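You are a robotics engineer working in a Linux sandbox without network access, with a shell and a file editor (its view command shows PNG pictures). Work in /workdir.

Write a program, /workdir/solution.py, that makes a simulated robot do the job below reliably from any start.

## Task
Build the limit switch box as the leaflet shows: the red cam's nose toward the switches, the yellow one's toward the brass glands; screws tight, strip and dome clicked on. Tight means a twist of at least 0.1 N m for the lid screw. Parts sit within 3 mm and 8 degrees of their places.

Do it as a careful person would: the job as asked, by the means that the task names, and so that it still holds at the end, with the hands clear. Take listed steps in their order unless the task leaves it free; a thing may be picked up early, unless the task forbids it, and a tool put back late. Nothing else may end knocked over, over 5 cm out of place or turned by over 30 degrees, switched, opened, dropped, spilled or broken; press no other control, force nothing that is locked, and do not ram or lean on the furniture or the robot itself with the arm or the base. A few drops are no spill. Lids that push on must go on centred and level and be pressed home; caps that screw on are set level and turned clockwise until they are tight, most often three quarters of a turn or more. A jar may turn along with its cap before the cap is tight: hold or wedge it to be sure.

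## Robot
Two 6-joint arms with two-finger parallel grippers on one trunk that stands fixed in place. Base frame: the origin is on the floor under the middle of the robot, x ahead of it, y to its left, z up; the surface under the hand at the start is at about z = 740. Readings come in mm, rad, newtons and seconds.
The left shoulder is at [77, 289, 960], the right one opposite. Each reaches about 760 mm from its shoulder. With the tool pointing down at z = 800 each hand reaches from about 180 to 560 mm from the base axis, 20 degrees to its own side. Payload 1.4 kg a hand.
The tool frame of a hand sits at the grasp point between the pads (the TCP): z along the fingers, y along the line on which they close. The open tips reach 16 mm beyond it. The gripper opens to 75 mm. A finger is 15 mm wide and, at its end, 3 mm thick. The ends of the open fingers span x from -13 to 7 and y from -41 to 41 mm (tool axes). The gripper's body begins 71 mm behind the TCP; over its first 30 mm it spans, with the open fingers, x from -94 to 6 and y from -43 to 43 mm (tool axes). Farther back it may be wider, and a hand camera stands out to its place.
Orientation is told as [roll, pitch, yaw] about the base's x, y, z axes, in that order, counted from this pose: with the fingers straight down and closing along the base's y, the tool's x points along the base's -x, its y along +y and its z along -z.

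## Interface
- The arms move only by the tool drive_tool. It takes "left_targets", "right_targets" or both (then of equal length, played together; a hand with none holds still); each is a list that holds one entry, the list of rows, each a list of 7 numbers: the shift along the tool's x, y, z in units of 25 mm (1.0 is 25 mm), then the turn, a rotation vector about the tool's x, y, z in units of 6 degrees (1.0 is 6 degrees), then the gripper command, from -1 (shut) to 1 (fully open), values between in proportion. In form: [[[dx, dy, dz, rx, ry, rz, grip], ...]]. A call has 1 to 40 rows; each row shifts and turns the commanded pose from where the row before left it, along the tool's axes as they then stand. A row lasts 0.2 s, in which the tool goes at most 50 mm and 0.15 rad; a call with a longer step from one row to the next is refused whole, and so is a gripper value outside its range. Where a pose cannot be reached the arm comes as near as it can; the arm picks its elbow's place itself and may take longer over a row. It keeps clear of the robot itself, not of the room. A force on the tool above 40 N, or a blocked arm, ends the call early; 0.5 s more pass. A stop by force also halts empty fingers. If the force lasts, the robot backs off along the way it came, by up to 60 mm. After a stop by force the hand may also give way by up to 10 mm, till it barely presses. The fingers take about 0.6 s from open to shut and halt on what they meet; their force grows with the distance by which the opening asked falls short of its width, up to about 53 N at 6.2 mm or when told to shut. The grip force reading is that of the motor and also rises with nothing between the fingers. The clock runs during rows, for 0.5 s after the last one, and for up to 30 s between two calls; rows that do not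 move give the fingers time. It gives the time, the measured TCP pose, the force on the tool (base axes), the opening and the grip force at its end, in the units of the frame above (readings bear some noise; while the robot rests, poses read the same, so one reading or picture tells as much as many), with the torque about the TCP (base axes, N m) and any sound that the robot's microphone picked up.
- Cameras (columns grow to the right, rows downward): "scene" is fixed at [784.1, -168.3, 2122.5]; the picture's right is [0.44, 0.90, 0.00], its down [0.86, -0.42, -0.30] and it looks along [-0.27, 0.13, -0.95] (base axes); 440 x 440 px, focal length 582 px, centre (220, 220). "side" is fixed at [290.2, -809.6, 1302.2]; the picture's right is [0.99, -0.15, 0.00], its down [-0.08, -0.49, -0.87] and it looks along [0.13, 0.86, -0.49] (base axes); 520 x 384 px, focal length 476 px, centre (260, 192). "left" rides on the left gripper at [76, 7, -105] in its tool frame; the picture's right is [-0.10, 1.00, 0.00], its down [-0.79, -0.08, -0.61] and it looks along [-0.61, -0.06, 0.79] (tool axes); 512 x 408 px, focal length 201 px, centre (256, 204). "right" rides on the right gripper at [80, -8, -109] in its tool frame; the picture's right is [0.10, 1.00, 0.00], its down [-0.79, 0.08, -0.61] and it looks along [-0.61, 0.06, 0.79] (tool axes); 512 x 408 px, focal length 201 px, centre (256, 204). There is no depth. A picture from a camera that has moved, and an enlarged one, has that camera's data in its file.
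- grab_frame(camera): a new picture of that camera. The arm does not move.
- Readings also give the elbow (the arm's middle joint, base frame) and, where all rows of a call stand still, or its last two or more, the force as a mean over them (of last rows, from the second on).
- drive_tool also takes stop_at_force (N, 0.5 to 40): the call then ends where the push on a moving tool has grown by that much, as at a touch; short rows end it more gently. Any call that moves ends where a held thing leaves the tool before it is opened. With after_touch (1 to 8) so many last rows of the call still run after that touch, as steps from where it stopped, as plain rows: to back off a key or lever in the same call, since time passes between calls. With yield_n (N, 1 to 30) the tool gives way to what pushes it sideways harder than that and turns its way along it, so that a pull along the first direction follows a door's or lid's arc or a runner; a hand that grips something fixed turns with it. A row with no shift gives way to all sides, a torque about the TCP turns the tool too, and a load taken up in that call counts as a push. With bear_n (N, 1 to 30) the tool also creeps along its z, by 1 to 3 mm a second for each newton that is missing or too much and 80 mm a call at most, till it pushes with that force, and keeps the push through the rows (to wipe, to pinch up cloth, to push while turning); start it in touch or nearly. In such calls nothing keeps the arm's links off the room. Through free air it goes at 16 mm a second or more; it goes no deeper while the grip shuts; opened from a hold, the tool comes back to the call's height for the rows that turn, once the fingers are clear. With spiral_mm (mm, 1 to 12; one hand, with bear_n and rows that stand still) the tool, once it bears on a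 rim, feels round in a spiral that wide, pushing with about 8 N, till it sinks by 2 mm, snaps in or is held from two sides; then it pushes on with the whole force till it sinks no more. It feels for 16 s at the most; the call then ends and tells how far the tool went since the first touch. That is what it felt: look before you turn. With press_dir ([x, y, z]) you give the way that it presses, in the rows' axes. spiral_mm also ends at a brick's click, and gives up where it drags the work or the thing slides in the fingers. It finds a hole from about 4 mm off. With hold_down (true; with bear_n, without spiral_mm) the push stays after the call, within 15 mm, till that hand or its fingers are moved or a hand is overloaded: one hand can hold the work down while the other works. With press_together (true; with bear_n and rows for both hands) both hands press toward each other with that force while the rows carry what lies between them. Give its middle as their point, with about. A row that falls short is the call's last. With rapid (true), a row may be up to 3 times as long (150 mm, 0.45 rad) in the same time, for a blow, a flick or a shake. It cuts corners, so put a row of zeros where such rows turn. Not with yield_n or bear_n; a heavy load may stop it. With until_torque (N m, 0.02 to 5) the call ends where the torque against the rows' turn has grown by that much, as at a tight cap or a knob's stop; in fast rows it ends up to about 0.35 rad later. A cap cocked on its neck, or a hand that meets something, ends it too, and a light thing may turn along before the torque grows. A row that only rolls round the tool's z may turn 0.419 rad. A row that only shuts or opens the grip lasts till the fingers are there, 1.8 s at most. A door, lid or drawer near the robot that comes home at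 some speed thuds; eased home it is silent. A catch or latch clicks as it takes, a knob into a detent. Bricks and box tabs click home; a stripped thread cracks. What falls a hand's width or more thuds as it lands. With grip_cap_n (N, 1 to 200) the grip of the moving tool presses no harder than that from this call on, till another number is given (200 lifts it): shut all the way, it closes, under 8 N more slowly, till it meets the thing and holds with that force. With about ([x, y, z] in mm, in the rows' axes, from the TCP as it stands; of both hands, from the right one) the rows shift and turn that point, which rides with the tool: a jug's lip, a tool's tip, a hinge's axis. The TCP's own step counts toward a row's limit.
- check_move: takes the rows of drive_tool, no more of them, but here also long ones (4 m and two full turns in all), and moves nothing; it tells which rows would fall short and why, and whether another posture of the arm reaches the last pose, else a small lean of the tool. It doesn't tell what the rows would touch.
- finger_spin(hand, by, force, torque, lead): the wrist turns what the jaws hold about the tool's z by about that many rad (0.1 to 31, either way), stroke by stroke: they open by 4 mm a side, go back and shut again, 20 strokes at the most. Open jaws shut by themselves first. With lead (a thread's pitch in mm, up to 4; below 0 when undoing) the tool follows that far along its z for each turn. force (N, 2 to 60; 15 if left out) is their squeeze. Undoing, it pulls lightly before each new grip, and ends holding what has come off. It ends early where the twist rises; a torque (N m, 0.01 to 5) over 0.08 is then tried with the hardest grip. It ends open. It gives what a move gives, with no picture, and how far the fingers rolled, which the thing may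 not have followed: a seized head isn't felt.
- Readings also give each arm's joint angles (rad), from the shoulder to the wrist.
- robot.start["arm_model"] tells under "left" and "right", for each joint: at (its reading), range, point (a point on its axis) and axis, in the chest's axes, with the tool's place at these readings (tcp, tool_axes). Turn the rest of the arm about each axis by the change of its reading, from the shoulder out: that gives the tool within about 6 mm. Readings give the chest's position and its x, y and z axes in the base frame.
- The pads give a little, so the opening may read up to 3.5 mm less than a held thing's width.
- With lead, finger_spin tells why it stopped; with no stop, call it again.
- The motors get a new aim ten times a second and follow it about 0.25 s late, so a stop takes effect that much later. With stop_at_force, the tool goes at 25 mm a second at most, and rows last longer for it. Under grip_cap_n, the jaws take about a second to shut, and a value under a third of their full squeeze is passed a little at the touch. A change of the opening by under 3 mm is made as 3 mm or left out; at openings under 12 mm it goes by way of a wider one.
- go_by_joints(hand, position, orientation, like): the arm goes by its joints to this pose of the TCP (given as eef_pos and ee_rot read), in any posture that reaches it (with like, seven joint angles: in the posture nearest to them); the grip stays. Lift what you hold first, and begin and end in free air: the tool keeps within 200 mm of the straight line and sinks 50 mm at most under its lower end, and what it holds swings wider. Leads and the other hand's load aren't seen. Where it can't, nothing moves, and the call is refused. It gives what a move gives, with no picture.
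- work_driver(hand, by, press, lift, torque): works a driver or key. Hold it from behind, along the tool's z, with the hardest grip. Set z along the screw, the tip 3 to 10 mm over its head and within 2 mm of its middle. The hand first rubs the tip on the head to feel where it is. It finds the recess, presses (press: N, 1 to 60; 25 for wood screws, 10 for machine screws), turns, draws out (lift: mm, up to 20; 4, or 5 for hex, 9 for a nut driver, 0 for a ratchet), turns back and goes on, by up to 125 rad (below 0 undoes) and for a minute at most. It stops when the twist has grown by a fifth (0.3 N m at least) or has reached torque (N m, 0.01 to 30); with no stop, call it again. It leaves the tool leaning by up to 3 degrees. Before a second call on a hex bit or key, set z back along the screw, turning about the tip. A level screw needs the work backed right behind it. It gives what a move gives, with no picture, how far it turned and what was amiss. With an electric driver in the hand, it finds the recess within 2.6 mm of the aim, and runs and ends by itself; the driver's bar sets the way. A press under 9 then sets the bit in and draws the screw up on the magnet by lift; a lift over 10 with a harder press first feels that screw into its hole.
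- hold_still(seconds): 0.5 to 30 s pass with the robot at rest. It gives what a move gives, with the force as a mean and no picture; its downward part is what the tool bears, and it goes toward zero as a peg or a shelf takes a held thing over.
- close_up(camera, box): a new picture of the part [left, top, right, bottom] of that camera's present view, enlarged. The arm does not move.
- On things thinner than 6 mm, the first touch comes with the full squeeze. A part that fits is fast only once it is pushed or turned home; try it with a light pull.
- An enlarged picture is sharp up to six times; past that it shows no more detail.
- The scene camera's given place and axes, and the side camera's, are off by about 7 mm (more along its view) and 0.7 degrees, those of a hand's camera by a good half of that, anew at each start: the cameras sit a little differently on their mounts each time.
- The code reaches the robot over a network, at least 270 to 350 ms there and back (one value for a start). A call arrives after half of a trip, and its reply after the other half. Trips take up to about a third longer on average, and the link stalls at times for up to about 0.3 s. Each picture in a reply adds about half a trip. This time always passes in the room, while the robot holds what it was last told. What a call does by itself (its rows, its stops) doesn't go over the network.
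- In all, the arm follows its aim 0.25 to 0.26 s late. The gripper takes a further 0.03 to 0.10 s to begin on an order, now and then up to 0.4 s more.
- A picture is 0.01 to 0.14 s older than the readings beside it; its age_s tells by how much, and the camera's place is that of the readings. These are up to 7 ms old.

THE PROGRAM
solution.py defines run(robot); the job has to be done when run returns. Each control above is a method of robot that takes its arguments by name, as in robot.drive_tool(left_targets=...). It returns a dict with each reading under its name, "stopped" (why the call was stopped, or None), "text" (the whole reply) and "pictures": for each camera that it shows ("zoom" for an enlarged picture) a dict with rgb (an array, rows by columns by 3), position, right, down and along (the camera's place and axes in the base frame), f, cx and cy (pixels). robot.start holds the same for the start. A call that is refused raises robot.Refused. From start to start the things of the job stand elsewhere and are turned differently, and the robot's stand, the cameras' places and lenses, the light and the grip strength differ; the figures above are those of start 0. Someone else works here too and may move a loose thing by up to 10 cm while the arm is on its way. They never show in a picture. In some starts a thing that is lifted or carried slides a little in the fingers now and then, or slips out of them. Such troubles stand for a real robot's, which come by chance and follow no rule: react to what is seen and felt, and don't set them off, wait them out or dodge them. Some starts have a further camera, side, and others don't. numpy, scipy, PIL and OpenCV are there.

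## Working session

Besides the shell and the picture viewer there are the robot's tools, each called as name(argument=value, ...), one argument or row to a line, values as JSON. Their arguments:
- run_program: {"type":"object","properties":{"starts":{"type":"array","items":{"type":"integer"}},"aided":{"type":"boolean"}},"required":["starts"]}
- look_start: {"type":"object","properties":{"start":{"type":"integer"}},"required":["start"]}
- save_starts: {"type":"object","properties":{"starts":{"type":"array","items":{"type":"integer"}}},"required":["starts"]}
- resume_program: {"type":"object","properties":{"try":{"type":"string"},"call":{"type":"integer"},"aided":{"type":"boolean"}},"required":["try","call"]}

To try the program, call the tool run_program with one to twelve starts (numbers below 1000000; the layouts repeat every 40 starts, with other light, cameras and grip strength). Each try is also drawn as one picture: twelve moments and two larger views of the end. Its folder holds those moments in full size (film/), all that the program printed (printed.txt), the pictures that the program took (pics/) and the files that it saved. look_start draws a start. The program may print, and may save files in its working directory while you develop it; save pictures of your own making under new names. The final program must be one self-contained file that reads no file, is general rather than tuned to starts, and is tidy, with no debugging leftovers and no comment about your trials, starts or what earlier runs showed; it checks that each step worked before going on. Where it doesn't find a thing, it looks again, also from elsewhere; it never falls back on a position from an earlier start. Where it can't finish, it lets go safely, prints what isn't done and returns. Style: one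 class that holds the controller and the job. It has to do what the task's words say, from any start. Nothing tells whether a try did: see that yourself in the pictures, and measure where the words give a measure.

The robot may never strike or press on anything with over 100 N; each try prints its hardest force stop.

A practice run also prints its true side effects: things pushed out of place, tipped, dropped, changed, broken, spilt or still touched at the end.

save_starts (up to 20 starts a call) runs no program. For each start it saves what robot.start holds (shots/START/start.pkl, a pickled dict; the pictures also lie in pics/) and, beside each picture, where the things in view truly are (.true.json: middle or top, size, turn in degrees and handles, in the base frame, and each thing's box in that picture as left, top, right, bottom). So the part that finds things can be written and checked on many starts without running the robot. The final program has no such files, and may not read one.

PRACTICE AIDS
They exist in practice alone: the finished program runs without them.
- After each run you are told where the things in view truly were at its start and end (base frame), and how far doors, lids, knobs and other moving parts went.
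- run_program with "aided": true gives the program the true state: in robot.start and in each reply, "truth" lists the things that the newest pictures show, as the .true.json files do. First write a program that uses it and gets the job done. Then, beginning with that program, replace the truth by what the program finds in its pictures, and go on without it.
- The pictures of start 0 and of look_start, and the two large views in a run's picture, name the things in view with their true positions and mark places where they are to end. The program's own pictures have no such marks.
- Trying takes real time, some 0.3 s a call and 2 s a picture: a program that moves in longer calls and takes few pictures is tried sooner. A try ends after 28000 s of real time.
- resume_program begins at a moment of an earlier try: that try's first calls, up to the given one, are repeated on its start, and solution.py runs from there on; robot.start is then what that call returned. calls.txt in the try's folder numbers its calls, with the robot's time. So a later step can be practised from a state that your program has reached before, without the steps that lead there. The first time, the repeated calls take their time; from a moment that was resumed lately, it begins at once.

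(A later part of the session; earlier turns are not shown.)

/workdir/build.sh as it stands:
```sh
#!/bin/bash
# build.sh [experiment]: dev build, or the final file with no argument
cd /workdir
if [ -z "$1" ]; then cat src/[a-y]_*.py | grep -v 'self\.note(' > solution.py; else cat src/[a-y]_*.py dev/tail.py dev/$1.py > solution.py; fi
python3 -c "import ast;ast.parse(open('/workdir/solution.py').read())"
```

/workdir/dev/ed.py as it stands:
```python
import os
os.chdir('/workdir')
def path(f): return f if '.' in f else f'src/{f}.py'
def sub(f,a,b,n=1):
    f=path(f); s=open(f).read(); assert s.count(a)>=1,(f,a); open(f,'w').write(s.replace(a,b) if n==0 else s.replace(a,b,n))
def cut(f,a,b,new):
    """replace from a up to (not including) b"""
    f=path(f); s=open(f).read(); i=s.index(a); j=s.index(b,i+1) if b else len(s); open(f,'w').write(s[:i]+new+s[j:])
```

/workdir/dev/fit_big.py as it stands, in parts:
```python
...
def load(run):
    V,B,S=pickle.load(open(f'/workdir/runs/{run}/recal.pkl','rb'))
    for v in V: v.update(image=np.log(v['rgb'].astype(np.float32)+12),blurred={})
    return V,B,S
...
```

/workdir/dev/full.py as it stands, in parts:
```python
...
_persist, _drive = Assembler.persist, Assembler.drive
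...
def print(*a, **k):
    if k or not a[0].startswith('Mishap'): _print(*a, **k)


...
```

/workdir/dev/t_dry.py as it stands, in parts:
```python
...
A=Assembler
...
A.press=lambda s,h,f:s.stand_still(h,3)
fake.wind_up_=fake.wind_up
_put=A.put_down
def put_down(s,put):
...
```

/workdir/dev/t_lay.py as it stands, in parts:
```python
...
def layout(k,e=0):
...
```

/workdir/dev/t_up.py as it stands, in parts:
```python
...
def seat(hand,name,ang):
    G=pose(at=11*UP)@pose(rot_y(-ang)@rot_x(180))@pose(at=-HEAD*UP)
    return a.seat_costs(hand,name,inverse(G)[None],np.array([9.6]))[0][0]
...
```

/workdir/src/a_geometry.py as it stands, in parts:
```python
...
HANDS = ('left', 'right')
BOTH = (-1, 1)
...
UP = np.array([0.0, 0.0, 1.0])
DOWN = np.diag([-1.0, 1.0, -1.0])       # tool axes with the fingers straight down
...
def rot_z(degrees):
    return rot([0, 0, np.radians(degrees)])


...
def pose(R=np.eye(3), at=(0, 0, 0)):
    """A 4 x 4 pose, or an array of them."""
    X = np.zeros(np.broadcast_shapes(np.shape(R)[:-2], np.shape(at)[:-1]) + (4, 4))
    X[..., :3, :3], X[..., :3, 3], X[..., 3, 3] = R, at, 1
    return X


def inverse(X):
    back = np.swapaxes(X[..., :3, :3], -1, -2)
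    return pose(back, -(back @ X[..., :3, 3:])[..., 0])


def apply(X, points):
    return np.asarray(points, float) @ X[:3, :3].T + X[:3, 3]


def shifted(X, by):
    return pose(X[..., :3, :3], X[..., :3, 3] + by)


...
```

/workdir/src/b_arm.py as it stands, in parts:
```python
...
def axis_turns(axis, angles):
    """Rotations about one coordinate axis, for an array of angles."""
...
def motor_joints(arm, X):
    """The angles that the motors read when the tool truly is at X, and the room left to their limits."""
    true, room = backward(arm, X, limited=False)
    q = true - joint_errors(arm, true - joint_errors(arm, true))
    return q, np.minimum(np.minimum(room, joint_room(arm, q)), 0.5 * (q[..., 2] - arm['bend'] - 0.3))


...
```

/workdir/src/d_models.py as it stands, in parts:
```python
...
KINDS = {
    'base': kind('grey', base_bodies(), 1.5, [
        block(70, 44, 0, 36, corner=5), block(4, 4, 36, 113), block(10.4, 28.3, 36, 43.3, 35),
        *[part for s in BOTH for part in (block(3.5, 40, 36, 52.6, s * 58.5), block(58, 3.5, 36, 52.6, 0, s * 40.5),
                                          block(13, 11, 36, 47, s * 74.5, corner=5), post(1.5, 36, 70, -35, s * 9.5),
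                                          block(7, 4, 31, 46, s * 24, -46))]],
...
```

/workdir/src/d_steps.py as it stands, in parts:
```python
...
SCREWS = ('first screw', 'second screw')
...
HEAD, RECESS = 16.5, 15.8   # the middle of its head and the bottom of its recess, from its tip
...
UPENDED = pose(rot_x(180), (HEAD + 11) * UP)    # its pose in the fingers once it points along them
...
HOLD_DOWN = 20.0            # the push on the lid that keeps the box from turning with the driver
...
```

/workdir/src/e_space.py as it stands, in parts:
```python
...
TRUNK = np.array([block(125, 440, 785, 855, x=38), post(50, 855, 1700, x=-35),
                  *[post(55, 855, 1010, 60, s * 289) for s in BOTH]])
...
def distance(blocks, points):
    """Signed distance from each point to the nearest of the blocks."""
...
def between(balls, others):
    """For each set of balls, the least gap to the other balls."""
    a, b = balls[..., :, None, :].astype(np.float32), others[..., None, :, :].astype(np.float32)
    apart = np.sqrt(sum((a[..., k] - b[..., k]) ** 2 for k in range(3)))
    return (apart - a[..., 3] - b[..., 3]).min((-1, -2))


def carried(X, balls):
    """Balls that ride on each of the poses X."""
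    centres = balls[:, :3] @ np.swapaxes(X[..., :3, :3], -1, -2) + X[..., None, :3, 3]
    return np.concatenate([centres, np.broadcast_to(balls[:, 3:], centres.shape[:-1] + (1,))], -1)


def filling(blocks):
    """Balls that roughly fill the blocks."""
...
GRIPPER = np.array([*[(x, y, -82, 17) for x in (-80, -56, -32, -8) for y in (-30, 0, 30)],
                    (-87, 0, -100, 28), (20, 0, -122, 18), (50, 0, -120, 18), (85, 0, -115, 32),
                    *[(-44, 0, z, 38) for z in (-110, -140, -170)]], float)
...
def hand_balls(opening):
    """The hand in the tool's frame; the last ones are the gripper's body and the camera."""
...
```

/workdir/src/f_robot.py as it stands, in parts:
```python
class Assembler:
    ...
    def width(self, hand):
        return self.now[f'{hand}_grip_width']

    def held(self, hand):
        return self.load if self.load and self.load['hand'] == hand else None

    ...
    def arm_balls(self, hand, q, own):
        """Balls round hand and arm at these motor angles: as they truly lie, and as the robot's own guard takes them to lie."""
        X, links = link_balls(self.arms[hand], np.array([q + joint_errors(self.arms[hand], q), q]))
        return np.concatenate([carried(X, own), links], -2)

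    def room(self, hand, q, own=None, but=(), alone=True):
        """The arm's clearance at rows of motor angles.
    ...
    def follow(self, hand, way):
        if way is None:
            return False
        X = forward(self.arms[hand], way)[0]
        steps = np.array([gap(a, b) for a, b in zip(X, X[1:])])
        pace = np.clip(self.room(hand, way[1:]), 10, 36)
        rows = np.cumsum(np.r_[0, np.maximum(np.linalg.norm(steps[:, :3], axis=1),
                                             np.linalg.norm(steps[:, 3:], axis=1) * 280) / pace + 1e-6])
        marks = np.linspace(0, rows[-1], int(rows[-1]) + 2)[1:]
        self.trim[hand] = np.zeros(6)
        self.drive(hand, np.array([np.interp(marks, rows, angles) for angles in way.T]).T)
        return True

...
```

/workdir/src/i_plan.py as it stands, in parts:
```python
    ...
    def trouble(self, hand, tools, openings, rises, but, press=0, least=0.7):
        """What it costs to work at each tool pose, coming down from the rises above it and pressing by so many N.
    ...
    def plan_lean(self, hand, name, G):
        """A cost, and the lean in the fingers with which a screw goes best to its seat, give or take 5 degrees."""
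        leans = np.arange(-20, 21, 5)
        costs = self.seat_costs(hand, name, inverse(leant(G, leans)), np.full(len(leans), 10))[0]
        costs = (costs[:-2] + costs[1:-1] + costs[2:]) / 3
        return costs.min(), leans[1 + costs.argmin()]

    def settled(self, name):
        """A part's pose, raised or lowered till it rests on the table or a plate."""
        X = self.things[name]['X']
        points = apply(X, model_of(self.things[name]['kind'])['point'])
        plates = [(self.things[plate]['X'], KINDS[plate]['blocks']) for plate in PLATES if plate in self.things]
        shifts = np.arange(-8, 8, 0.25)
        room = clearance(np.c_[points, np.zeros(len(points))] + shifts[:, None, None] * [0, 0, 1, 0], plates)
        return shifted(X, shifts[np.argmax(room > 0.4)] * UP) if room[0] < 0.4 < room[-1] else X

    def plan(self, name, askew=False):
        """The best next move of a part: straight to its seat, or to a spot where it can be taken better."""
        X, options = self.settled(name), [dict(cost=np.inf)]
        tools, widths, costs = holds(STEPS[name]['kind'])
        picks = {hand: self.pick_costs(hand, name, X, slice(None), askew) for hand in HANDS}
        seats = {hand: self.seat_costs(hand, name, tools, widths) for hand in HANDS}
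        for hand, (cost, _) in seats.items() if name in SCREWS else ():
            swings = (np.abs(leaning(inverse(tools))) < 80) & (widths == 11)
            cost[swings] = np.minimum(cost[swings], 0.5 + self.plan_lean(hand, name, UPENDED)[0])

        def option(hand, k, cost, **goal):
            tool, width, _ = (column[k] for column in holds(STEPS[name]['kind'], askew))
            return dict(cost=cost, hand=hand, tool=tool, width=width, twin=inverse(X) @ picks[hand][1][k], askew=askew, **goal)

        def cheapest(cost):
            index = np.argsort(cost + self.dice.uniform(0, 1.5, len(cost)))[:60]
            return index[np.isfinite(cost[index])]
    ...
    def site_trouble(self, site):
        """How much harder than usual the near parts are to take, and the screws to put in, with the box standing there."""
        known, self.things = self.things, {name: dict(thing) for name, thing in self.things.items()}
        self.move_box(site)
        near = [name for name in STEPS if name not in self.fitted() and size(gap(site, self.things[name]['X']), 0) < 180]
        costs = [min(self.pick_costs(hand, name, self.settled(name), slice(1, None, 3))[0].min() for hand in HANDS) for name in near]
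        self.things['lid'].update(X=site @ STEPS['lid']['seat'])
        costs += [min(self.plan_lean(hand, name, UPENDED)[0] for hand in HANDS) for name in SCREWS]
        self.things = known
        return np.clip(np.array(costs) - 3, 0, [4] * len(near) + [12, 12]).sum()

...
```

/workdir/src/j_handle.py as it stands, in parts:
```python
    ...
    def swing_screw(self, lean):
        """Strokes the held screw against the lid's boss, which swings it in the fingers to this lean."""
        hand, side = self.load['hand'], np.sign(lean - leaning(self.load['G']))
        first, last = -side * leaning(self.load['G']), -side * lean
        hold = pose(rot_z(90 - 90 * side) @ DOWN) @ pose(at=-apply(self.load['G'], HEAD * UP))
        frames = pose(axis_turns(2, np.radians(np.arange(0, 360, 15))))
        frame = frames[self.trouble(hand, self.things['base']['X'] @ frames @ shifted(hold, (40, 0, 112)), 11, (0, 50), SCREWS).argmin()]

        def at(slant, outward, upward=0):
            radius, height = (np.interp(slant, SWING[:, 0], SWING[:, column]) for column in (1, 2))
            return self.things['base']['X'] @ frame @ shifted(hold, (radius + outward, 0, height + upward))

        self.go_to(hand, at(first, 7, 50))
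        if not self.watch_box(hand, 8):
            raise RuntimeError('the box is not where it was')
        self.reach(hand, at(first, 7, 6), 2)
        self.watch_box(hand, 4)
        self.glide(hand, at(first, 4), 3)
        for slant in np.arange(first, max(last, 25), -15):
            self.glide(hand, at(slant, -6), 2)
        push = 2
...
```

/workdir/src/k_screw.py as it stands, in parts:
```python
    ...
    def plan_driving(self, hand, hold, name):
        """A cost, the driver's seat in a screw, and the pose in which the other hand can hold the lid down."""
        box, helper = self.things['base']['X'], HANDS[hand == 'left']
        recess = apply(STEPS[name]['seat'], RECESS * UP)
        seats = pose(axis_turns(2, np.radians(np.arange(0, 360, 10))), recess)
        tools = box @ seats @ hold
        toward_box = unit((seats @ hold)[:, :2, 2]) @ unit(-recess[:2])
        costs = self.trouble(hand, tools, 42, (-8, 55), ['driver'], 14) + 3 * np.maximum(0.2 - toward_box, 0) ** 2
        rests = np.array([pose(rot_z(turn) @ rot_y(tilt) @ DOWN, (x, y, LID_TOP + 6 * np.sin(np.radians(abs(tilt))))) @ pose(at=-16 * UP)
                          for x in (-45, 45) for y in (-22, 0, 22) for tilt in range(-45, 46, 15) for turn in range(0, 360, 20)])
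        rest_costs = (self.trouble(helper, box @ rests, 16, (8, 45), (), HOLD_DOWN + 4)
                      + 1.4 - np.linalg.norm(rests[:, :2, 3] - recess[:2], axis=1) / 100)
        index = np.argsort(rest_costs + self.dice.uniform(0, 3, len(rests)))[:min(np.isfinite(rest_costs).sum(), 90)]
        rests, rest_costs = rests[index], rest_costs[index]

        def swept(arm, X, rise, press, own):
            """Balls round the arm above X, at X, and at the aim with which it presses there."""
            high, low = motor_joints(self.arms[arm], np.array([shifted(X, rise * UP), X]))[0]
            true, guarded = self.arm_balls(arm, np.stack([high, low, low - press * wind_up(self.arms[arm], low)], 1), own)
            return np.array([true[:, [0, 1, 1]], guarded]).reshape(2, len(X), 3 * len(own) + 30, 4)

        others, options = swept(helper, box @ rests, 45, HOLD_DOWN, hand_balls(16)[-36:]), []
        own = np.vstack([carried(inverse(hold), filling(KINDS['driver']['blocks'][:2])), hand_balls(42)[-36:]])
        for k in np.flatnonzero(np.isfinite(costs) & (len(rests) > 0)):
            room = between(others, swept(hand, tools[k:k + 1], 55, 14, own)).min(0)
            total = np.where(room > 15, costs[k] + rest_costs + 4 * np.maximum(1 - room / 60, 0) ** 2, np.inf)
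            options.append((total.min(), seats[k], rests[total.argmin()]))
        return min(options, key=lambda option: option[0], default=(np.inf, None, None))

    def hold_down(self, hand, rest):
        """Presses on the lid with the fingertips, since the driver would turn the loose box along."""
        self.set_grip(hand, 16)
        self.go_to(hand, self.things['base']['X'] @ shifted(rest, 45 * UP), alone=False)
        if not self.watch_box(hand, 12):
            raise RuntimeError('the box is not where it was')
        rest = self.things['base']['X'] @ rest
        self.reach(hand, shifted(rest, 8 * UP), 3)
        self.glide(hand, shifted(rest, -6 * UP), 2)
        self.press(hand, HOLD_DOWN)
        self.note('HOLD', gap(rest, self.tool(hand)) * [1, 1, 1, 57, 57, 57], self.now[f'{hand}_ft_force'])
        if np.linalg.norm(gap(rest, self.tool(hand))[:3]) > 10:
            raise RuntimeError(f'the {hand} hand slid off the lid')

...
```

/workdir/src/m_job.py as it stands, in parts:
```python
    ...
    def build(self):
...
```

```bash
cd /workdir/dev; export OMP_NUM_THREADS=1 OPENBLAS_NUM_THREADS=1; cat > e_tmp.py <<'E'
from ed import *
sub('f_robot','pace = np.clip(self.room(hand, way[1:]), 10, 36)','pace = np.clip(self.room(hand, way[1:]), 10, 28 if self.held(hand) else 36)')
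sub('dev/t_dry.py','''fake.wind_up_=fake.wind_up
''','''_wu,_drive=fake.wind_up,A.drive
def drive(s,*a,**k):
    fake.wind_up=lambda arm,q:0*q
    try: return _drive(s,*a,**k)
    finally: fake.wind_up=_wu
A.drive=drive
''')
E
python3 e_tmp.py; (timeout 550 python3 t_dry.py 15 16 18 > /tmp/d1 2>&1 &  timeout 550 python3 t_dry.py 19 20 21 >/tmp/d2 2>&1; wait); cut -c1-600 /tmp/d1 /tmp/d2
```

```text
15 cells21 The box is built. vant [72, 0] calls 495 1357s cpu 84s
16 cells21 !the driver does not reach the first screw@cond screw The box is built. vant [69, 0] calls 457 1274s cpu 50s
18 cells21 !the right arm found no way@it the lid !the right arm found no way@it the lid !the right arm found no way@it the lid !the right arm found no way@it the lid !the right arm found no way@it the lid !the right arm found no way@it the lid !the right arm found no way@it the lid Stopped, as it went wrong 7 times. Not done: fit the first screw; fit  vant [81, 0] calls 407 1103s cpu 38s
19 cells21 The box is built. vant [62, 0] calls 388 1104s cpu 41s
20 cells21 The box is built. vant [68, 0] calls 480 1330s cpu 80s
21 cells21 The box is built. vant [62, 0] calls 385 1068s cpu 31s
```

```bash
cd /workdir/dev; export OMP_NUM_THREADS=1 OPENBLAS_NUM_THREADS=1; cat > t_a.py <<'E'
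from t_dry import *
import traceback
def note(s,*a):
    if a[0] in('MISHAP',): print(a[1],[f.name for f in traceback.extract_tb(a[1].__traceback__)][1:])
    if a[0] in('PLAN','DRIVING','SITE') : print(*a)
A.note=note
_go=A.go_to
def near(a,h,q):
    own=hand_balls(a.width(h)); b=a.arm_balls(h,q[None],own)[0,0,:-1]; out=[]
    for name,X,bl in [('trunk',np.eye(4),TRUNK),('unseen',np.eye(4),a.unseen)]+[(k,t['X'],KINDS[t['kind']]['blocks']) for k,t in a.things.items() if not(a.load and a.load['name']==k)]:
        d=distance(bl,apply(inverse(X),b[:,:3]))-b[:,3]; out.append((round(float(d.min()),1),name,int(d.argmin()-len(own)+len(GRIPPER))))
    return sorted(out)[:3]
def go_to(s,h,goal,alone=True):
    try: _go(s,h,goal,alone)
    except RuntimeError:
        q,sl=motor_joints(s.arms[h],goal); print('  from',s.aim[h],s.room(h,s.aim[h][None],alone=False),near(s,h,s.aim[h]),'\n  to',q,round(float(sl),2),goal[:3,3],s.room(h,q[None],alone=False),near(s,h,q)); raise
A.go_to=go_to
fake.print=lambda *a:None; fake.TRIES=3
k=int(sys.argv[1]); a=layout(k%40,k//40); a.robot.a=a; a.out=[]; a.nv=[0,0]; a.build()
E
python3 t_a.py 18 > /tmp/d1 2>&1 & python3 t_a.py 16 | tail -12; wait; tail -20 /tmp/d1
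```

```text
SITE 0.7223468707634824 inf [380.  80.] -140.0 [380.  80.] -140.0
PLAN lid right 2.330096708927415 False 55 29.99999999999998
PLAN first screw left 8.595558700585503 True 11.0 26.999999999999996
PLAN first screw left 2.7937009049245614 False 11.0 75.0
PLAN second screw right 11.497929946540252 True 19.0 2.460472149532361
PLAN second screw left 2.793615842387335 False 11.0 75.0
DRIVING first screw inf 34.999999999999986
the driver does not reach the first screw ['tighten']
DRIVING first screw 2.9272728824235883 34.999999999999986
DRIVING second screw 1.1709712271597763 34.999999999999986
PLAN drum right 0.744944852677514 False 38 14.999999999999996
PLAN dome right 0.5498383606816758 False 49 14.999999999999996
PLAN spacer left 2.5352880696642743 False 28 14.999999999999996
PLAN upper switch left 1.6443603098336261 False 28 0.0
PLAN red cam left 0.2662511377770095 False 23 0.0
PLAN yellow cam left 15.971831193437124 True 26 46.780924270241314
PLAN yellow cam left 1.1302084757928013 False 28 0.0
PLAN strip left 3.232013650123785 False 48 29.99999999999998
SITE 0.7794223422133337 inf [430.  50.] -155.00000000000003 [430.  50.] -155.00000000000003
PLAN lid right 1.479408277879557 False 55 29.99999999999998
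PLAN first screw right 2.897986729588299 False 11.0 75.0
  from [1.07 0.78 1.34 1.07 0.05 1.22] [23.38] [(25.7, 'unseen', -87), (50.3, 'dome', -87), (50.3, 'lid', -42)] 
  to [ 0.75  1.15  0.37  1.68 -0.01 -0.39] -0.14 [384.04  28.57 899.42] [38.65] [(44.5, 'lid', -94), (49.9, 'base', -86), (78.6, 'yellow cam', -94)]
the right arm found no way ['fit', 'point_down', 'swing_screw', 'swing_screw', 'go_to', 'go_to']
PLAN first screw right 2.9947840152357488 False 11.0 75.0
  from [0.49 0.31 2.09 0.81 0.05 1.64] [23.88] [(26.2, 'unseen', -87), (66.2, 'tube plate', -88), (95.2, 'trunk', 27)] 
  to [ 0.75  1.15  0.37  1.68 -0.01 -0.39] -0.14 [384.04  28.57 899.42] [38.65] [(44.5, 'lid', -94), (49.9, 'base', -86), (78.6, 'yellow cam', -94)]
the right arm found no way ['fit', 'point_down', 'swing_screw', 'swing_screw', 'go_to', 'go_to']
PLAN first screw right 2.9947876975943744 False 11.0 75.0
  from [-0.17  0.37  1.96  0.87 -0.06 -1.65] [31.88] [(34.2, 'unseen', -88), (65.5, 'drum', -94), (74.2, 'tube plate', -88)] 
  to [ 0.75  1.15  0.37  1.68 -0.01 -0.39] -0.14 [384.04  28.57 899.42] [38.65] [(44.5, 'lid', -94), (49.9, 'base', -86), (78.6, 'yellow cam', -94)]
the right arm found no way ['fit', 'point_down', 'swing_screw', 'swing_screw', 'go_to', 'go_to']
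```

```bash
cd /workdir/dev; export OMP_NUM_THREADS=1 OPENBLAS_NUM_THREADS=1; cat > e_tmp.py <<'E'
from ed import *
sub('i_plan','''    def settled(self, name):''','''    def plan_swing(self, hand, G, side):
        """For swinging a screw to this side: a cost, the way out from the lid's boss, and the tool's pose about the head."""
        hold = pose(rot_z(90 - 90 * side) @ DOWN) @ pose(at=-apply(G, HEAD * UP))
        frames = pose(axis_turns(2, np.radians(np.arange(0, 360, 15))))
        costs = self.trouble(hand, self.things['base']['X'] @ frames @ shifted(hold, (40, 0, 112)), 11, (0, 40), SCREWS)
        return costs.min(), frames[costs.argmin()], hold

    def upending_cost(self, hand, name):
        """What it costs this hand to swing a screw upright and bring it to its seat."""
        return self.plan_lean(hand, name, UPENDED)[0] + 0.5 * max(self.plan_swing(hand, UPENDED, side)[0] for side in BOTH)

    def settled(self, name):''')
sub('i_plan','0.5 + self.plan_lean(hand, name, UPENDED)[0])','0.5 + self.upending_cost(hand, name))')
sub('i_plan','min(self.plan_lean(hand, name, UPENDED)[0] for hand in HANDS)','min(self.upending_cost(hand, name) for hand in HANDS)')
cut('j_handle','''        hold = pose(rot_z(90 - 90 * side)''','''
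        def at(slant''','''        _, frame, hold = self.plan_swing(hand, self.load['G'], side)
''')
sub('j_handle','self.go_to(hand, at(first, 7, 50))','self.go_to(hand, at(first, 7, 40))')
cut('k_screw','''        index = np.argsort(rest_costs''','''
        def swept''','''        order = np.argsort(rest_costs + self.dice.uniform(0, 3, len(rests)))[:min(np.isfinite(rest_costs).sum(), 360)]
''')
cut('k_screw','''        others, options = swept(''','''    def hold_down''','''        own = np.vstack([carried(inverse(hold), filling(KINDS['driver']['blocks'][:2])), hand_balls(42)[-36:]])
        best = np.inf, None, None
        while len(order) and np.isinf(best[0]):
            index, order = np.split(order, [90])
            others = swept(helper, box @ rests[index], 45, HOLD_DOWN, hand_balls(16)[-36:])
            for k in np.flatnonzero(np.isfinite(costs)):
                room = between(others, swept(hand, tools[k:k + 1], 55, 14, own)).min(0)
                total = np.where(room > 15, costs[k] + rest_costs[index] + 4 * np.maximum(1 - room / 60, 0) ** 2, np.inf)
                if total.min() < best[0]:
                    best = total.min(), seats[k], rests[index[total.argmin()]]
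        return best

''')
E
python3 e_tmp.py; (timeout 550 python3 t_dry.py 16 18 23 24 25 > /tmp/d1 2>&1 &  timeout 550 python3 t_dry.py 26 27 28 29 30 >/tmp/d2 2>&1; wait); cut -c1-400 /tmp/d1 /tmp/d2
```

```text
16 cells21 The box is built. vant [68, 0] calls 453 1255s cpu 51s
18 cells21 The box is built. vant [66, 0] calls 427 1185s cpu 47s
23 cells21 The box is built. vant [62, 0] calls 383 1058s cpu 30s
24 cells21 The box is built. vant [66, 0] calls 429 1192s cpu 51s
25 cells21 The box is built. vant [64, 0] calls 394 1108s cpu 69s
26 cells21 The box is built. vant [66, 0] calls 431 1186s cpu 35s
27 no driver in view
28 cells21 The box is built. vant [64, 0] calls 424 1172s cpu 40s
29 cells21 The box is built. vant [60, 0] calls 358 999s cpu 31s
30 cells21 The box is built. vant [60, 0] calls 361 1027s cpu 30s
```

```bash
cd /workdir; ./build.sh full; cd dev; export OMP_NUM_THREADS=1 OPENBLAS_NUM_THREADS=1; nohup nice -n 19 python3 t_dry.py $(seq 0 14) 17 22 $(seq 31 79) > /tmp/dry_all 2>&1 &
```

```text
(no output)
```

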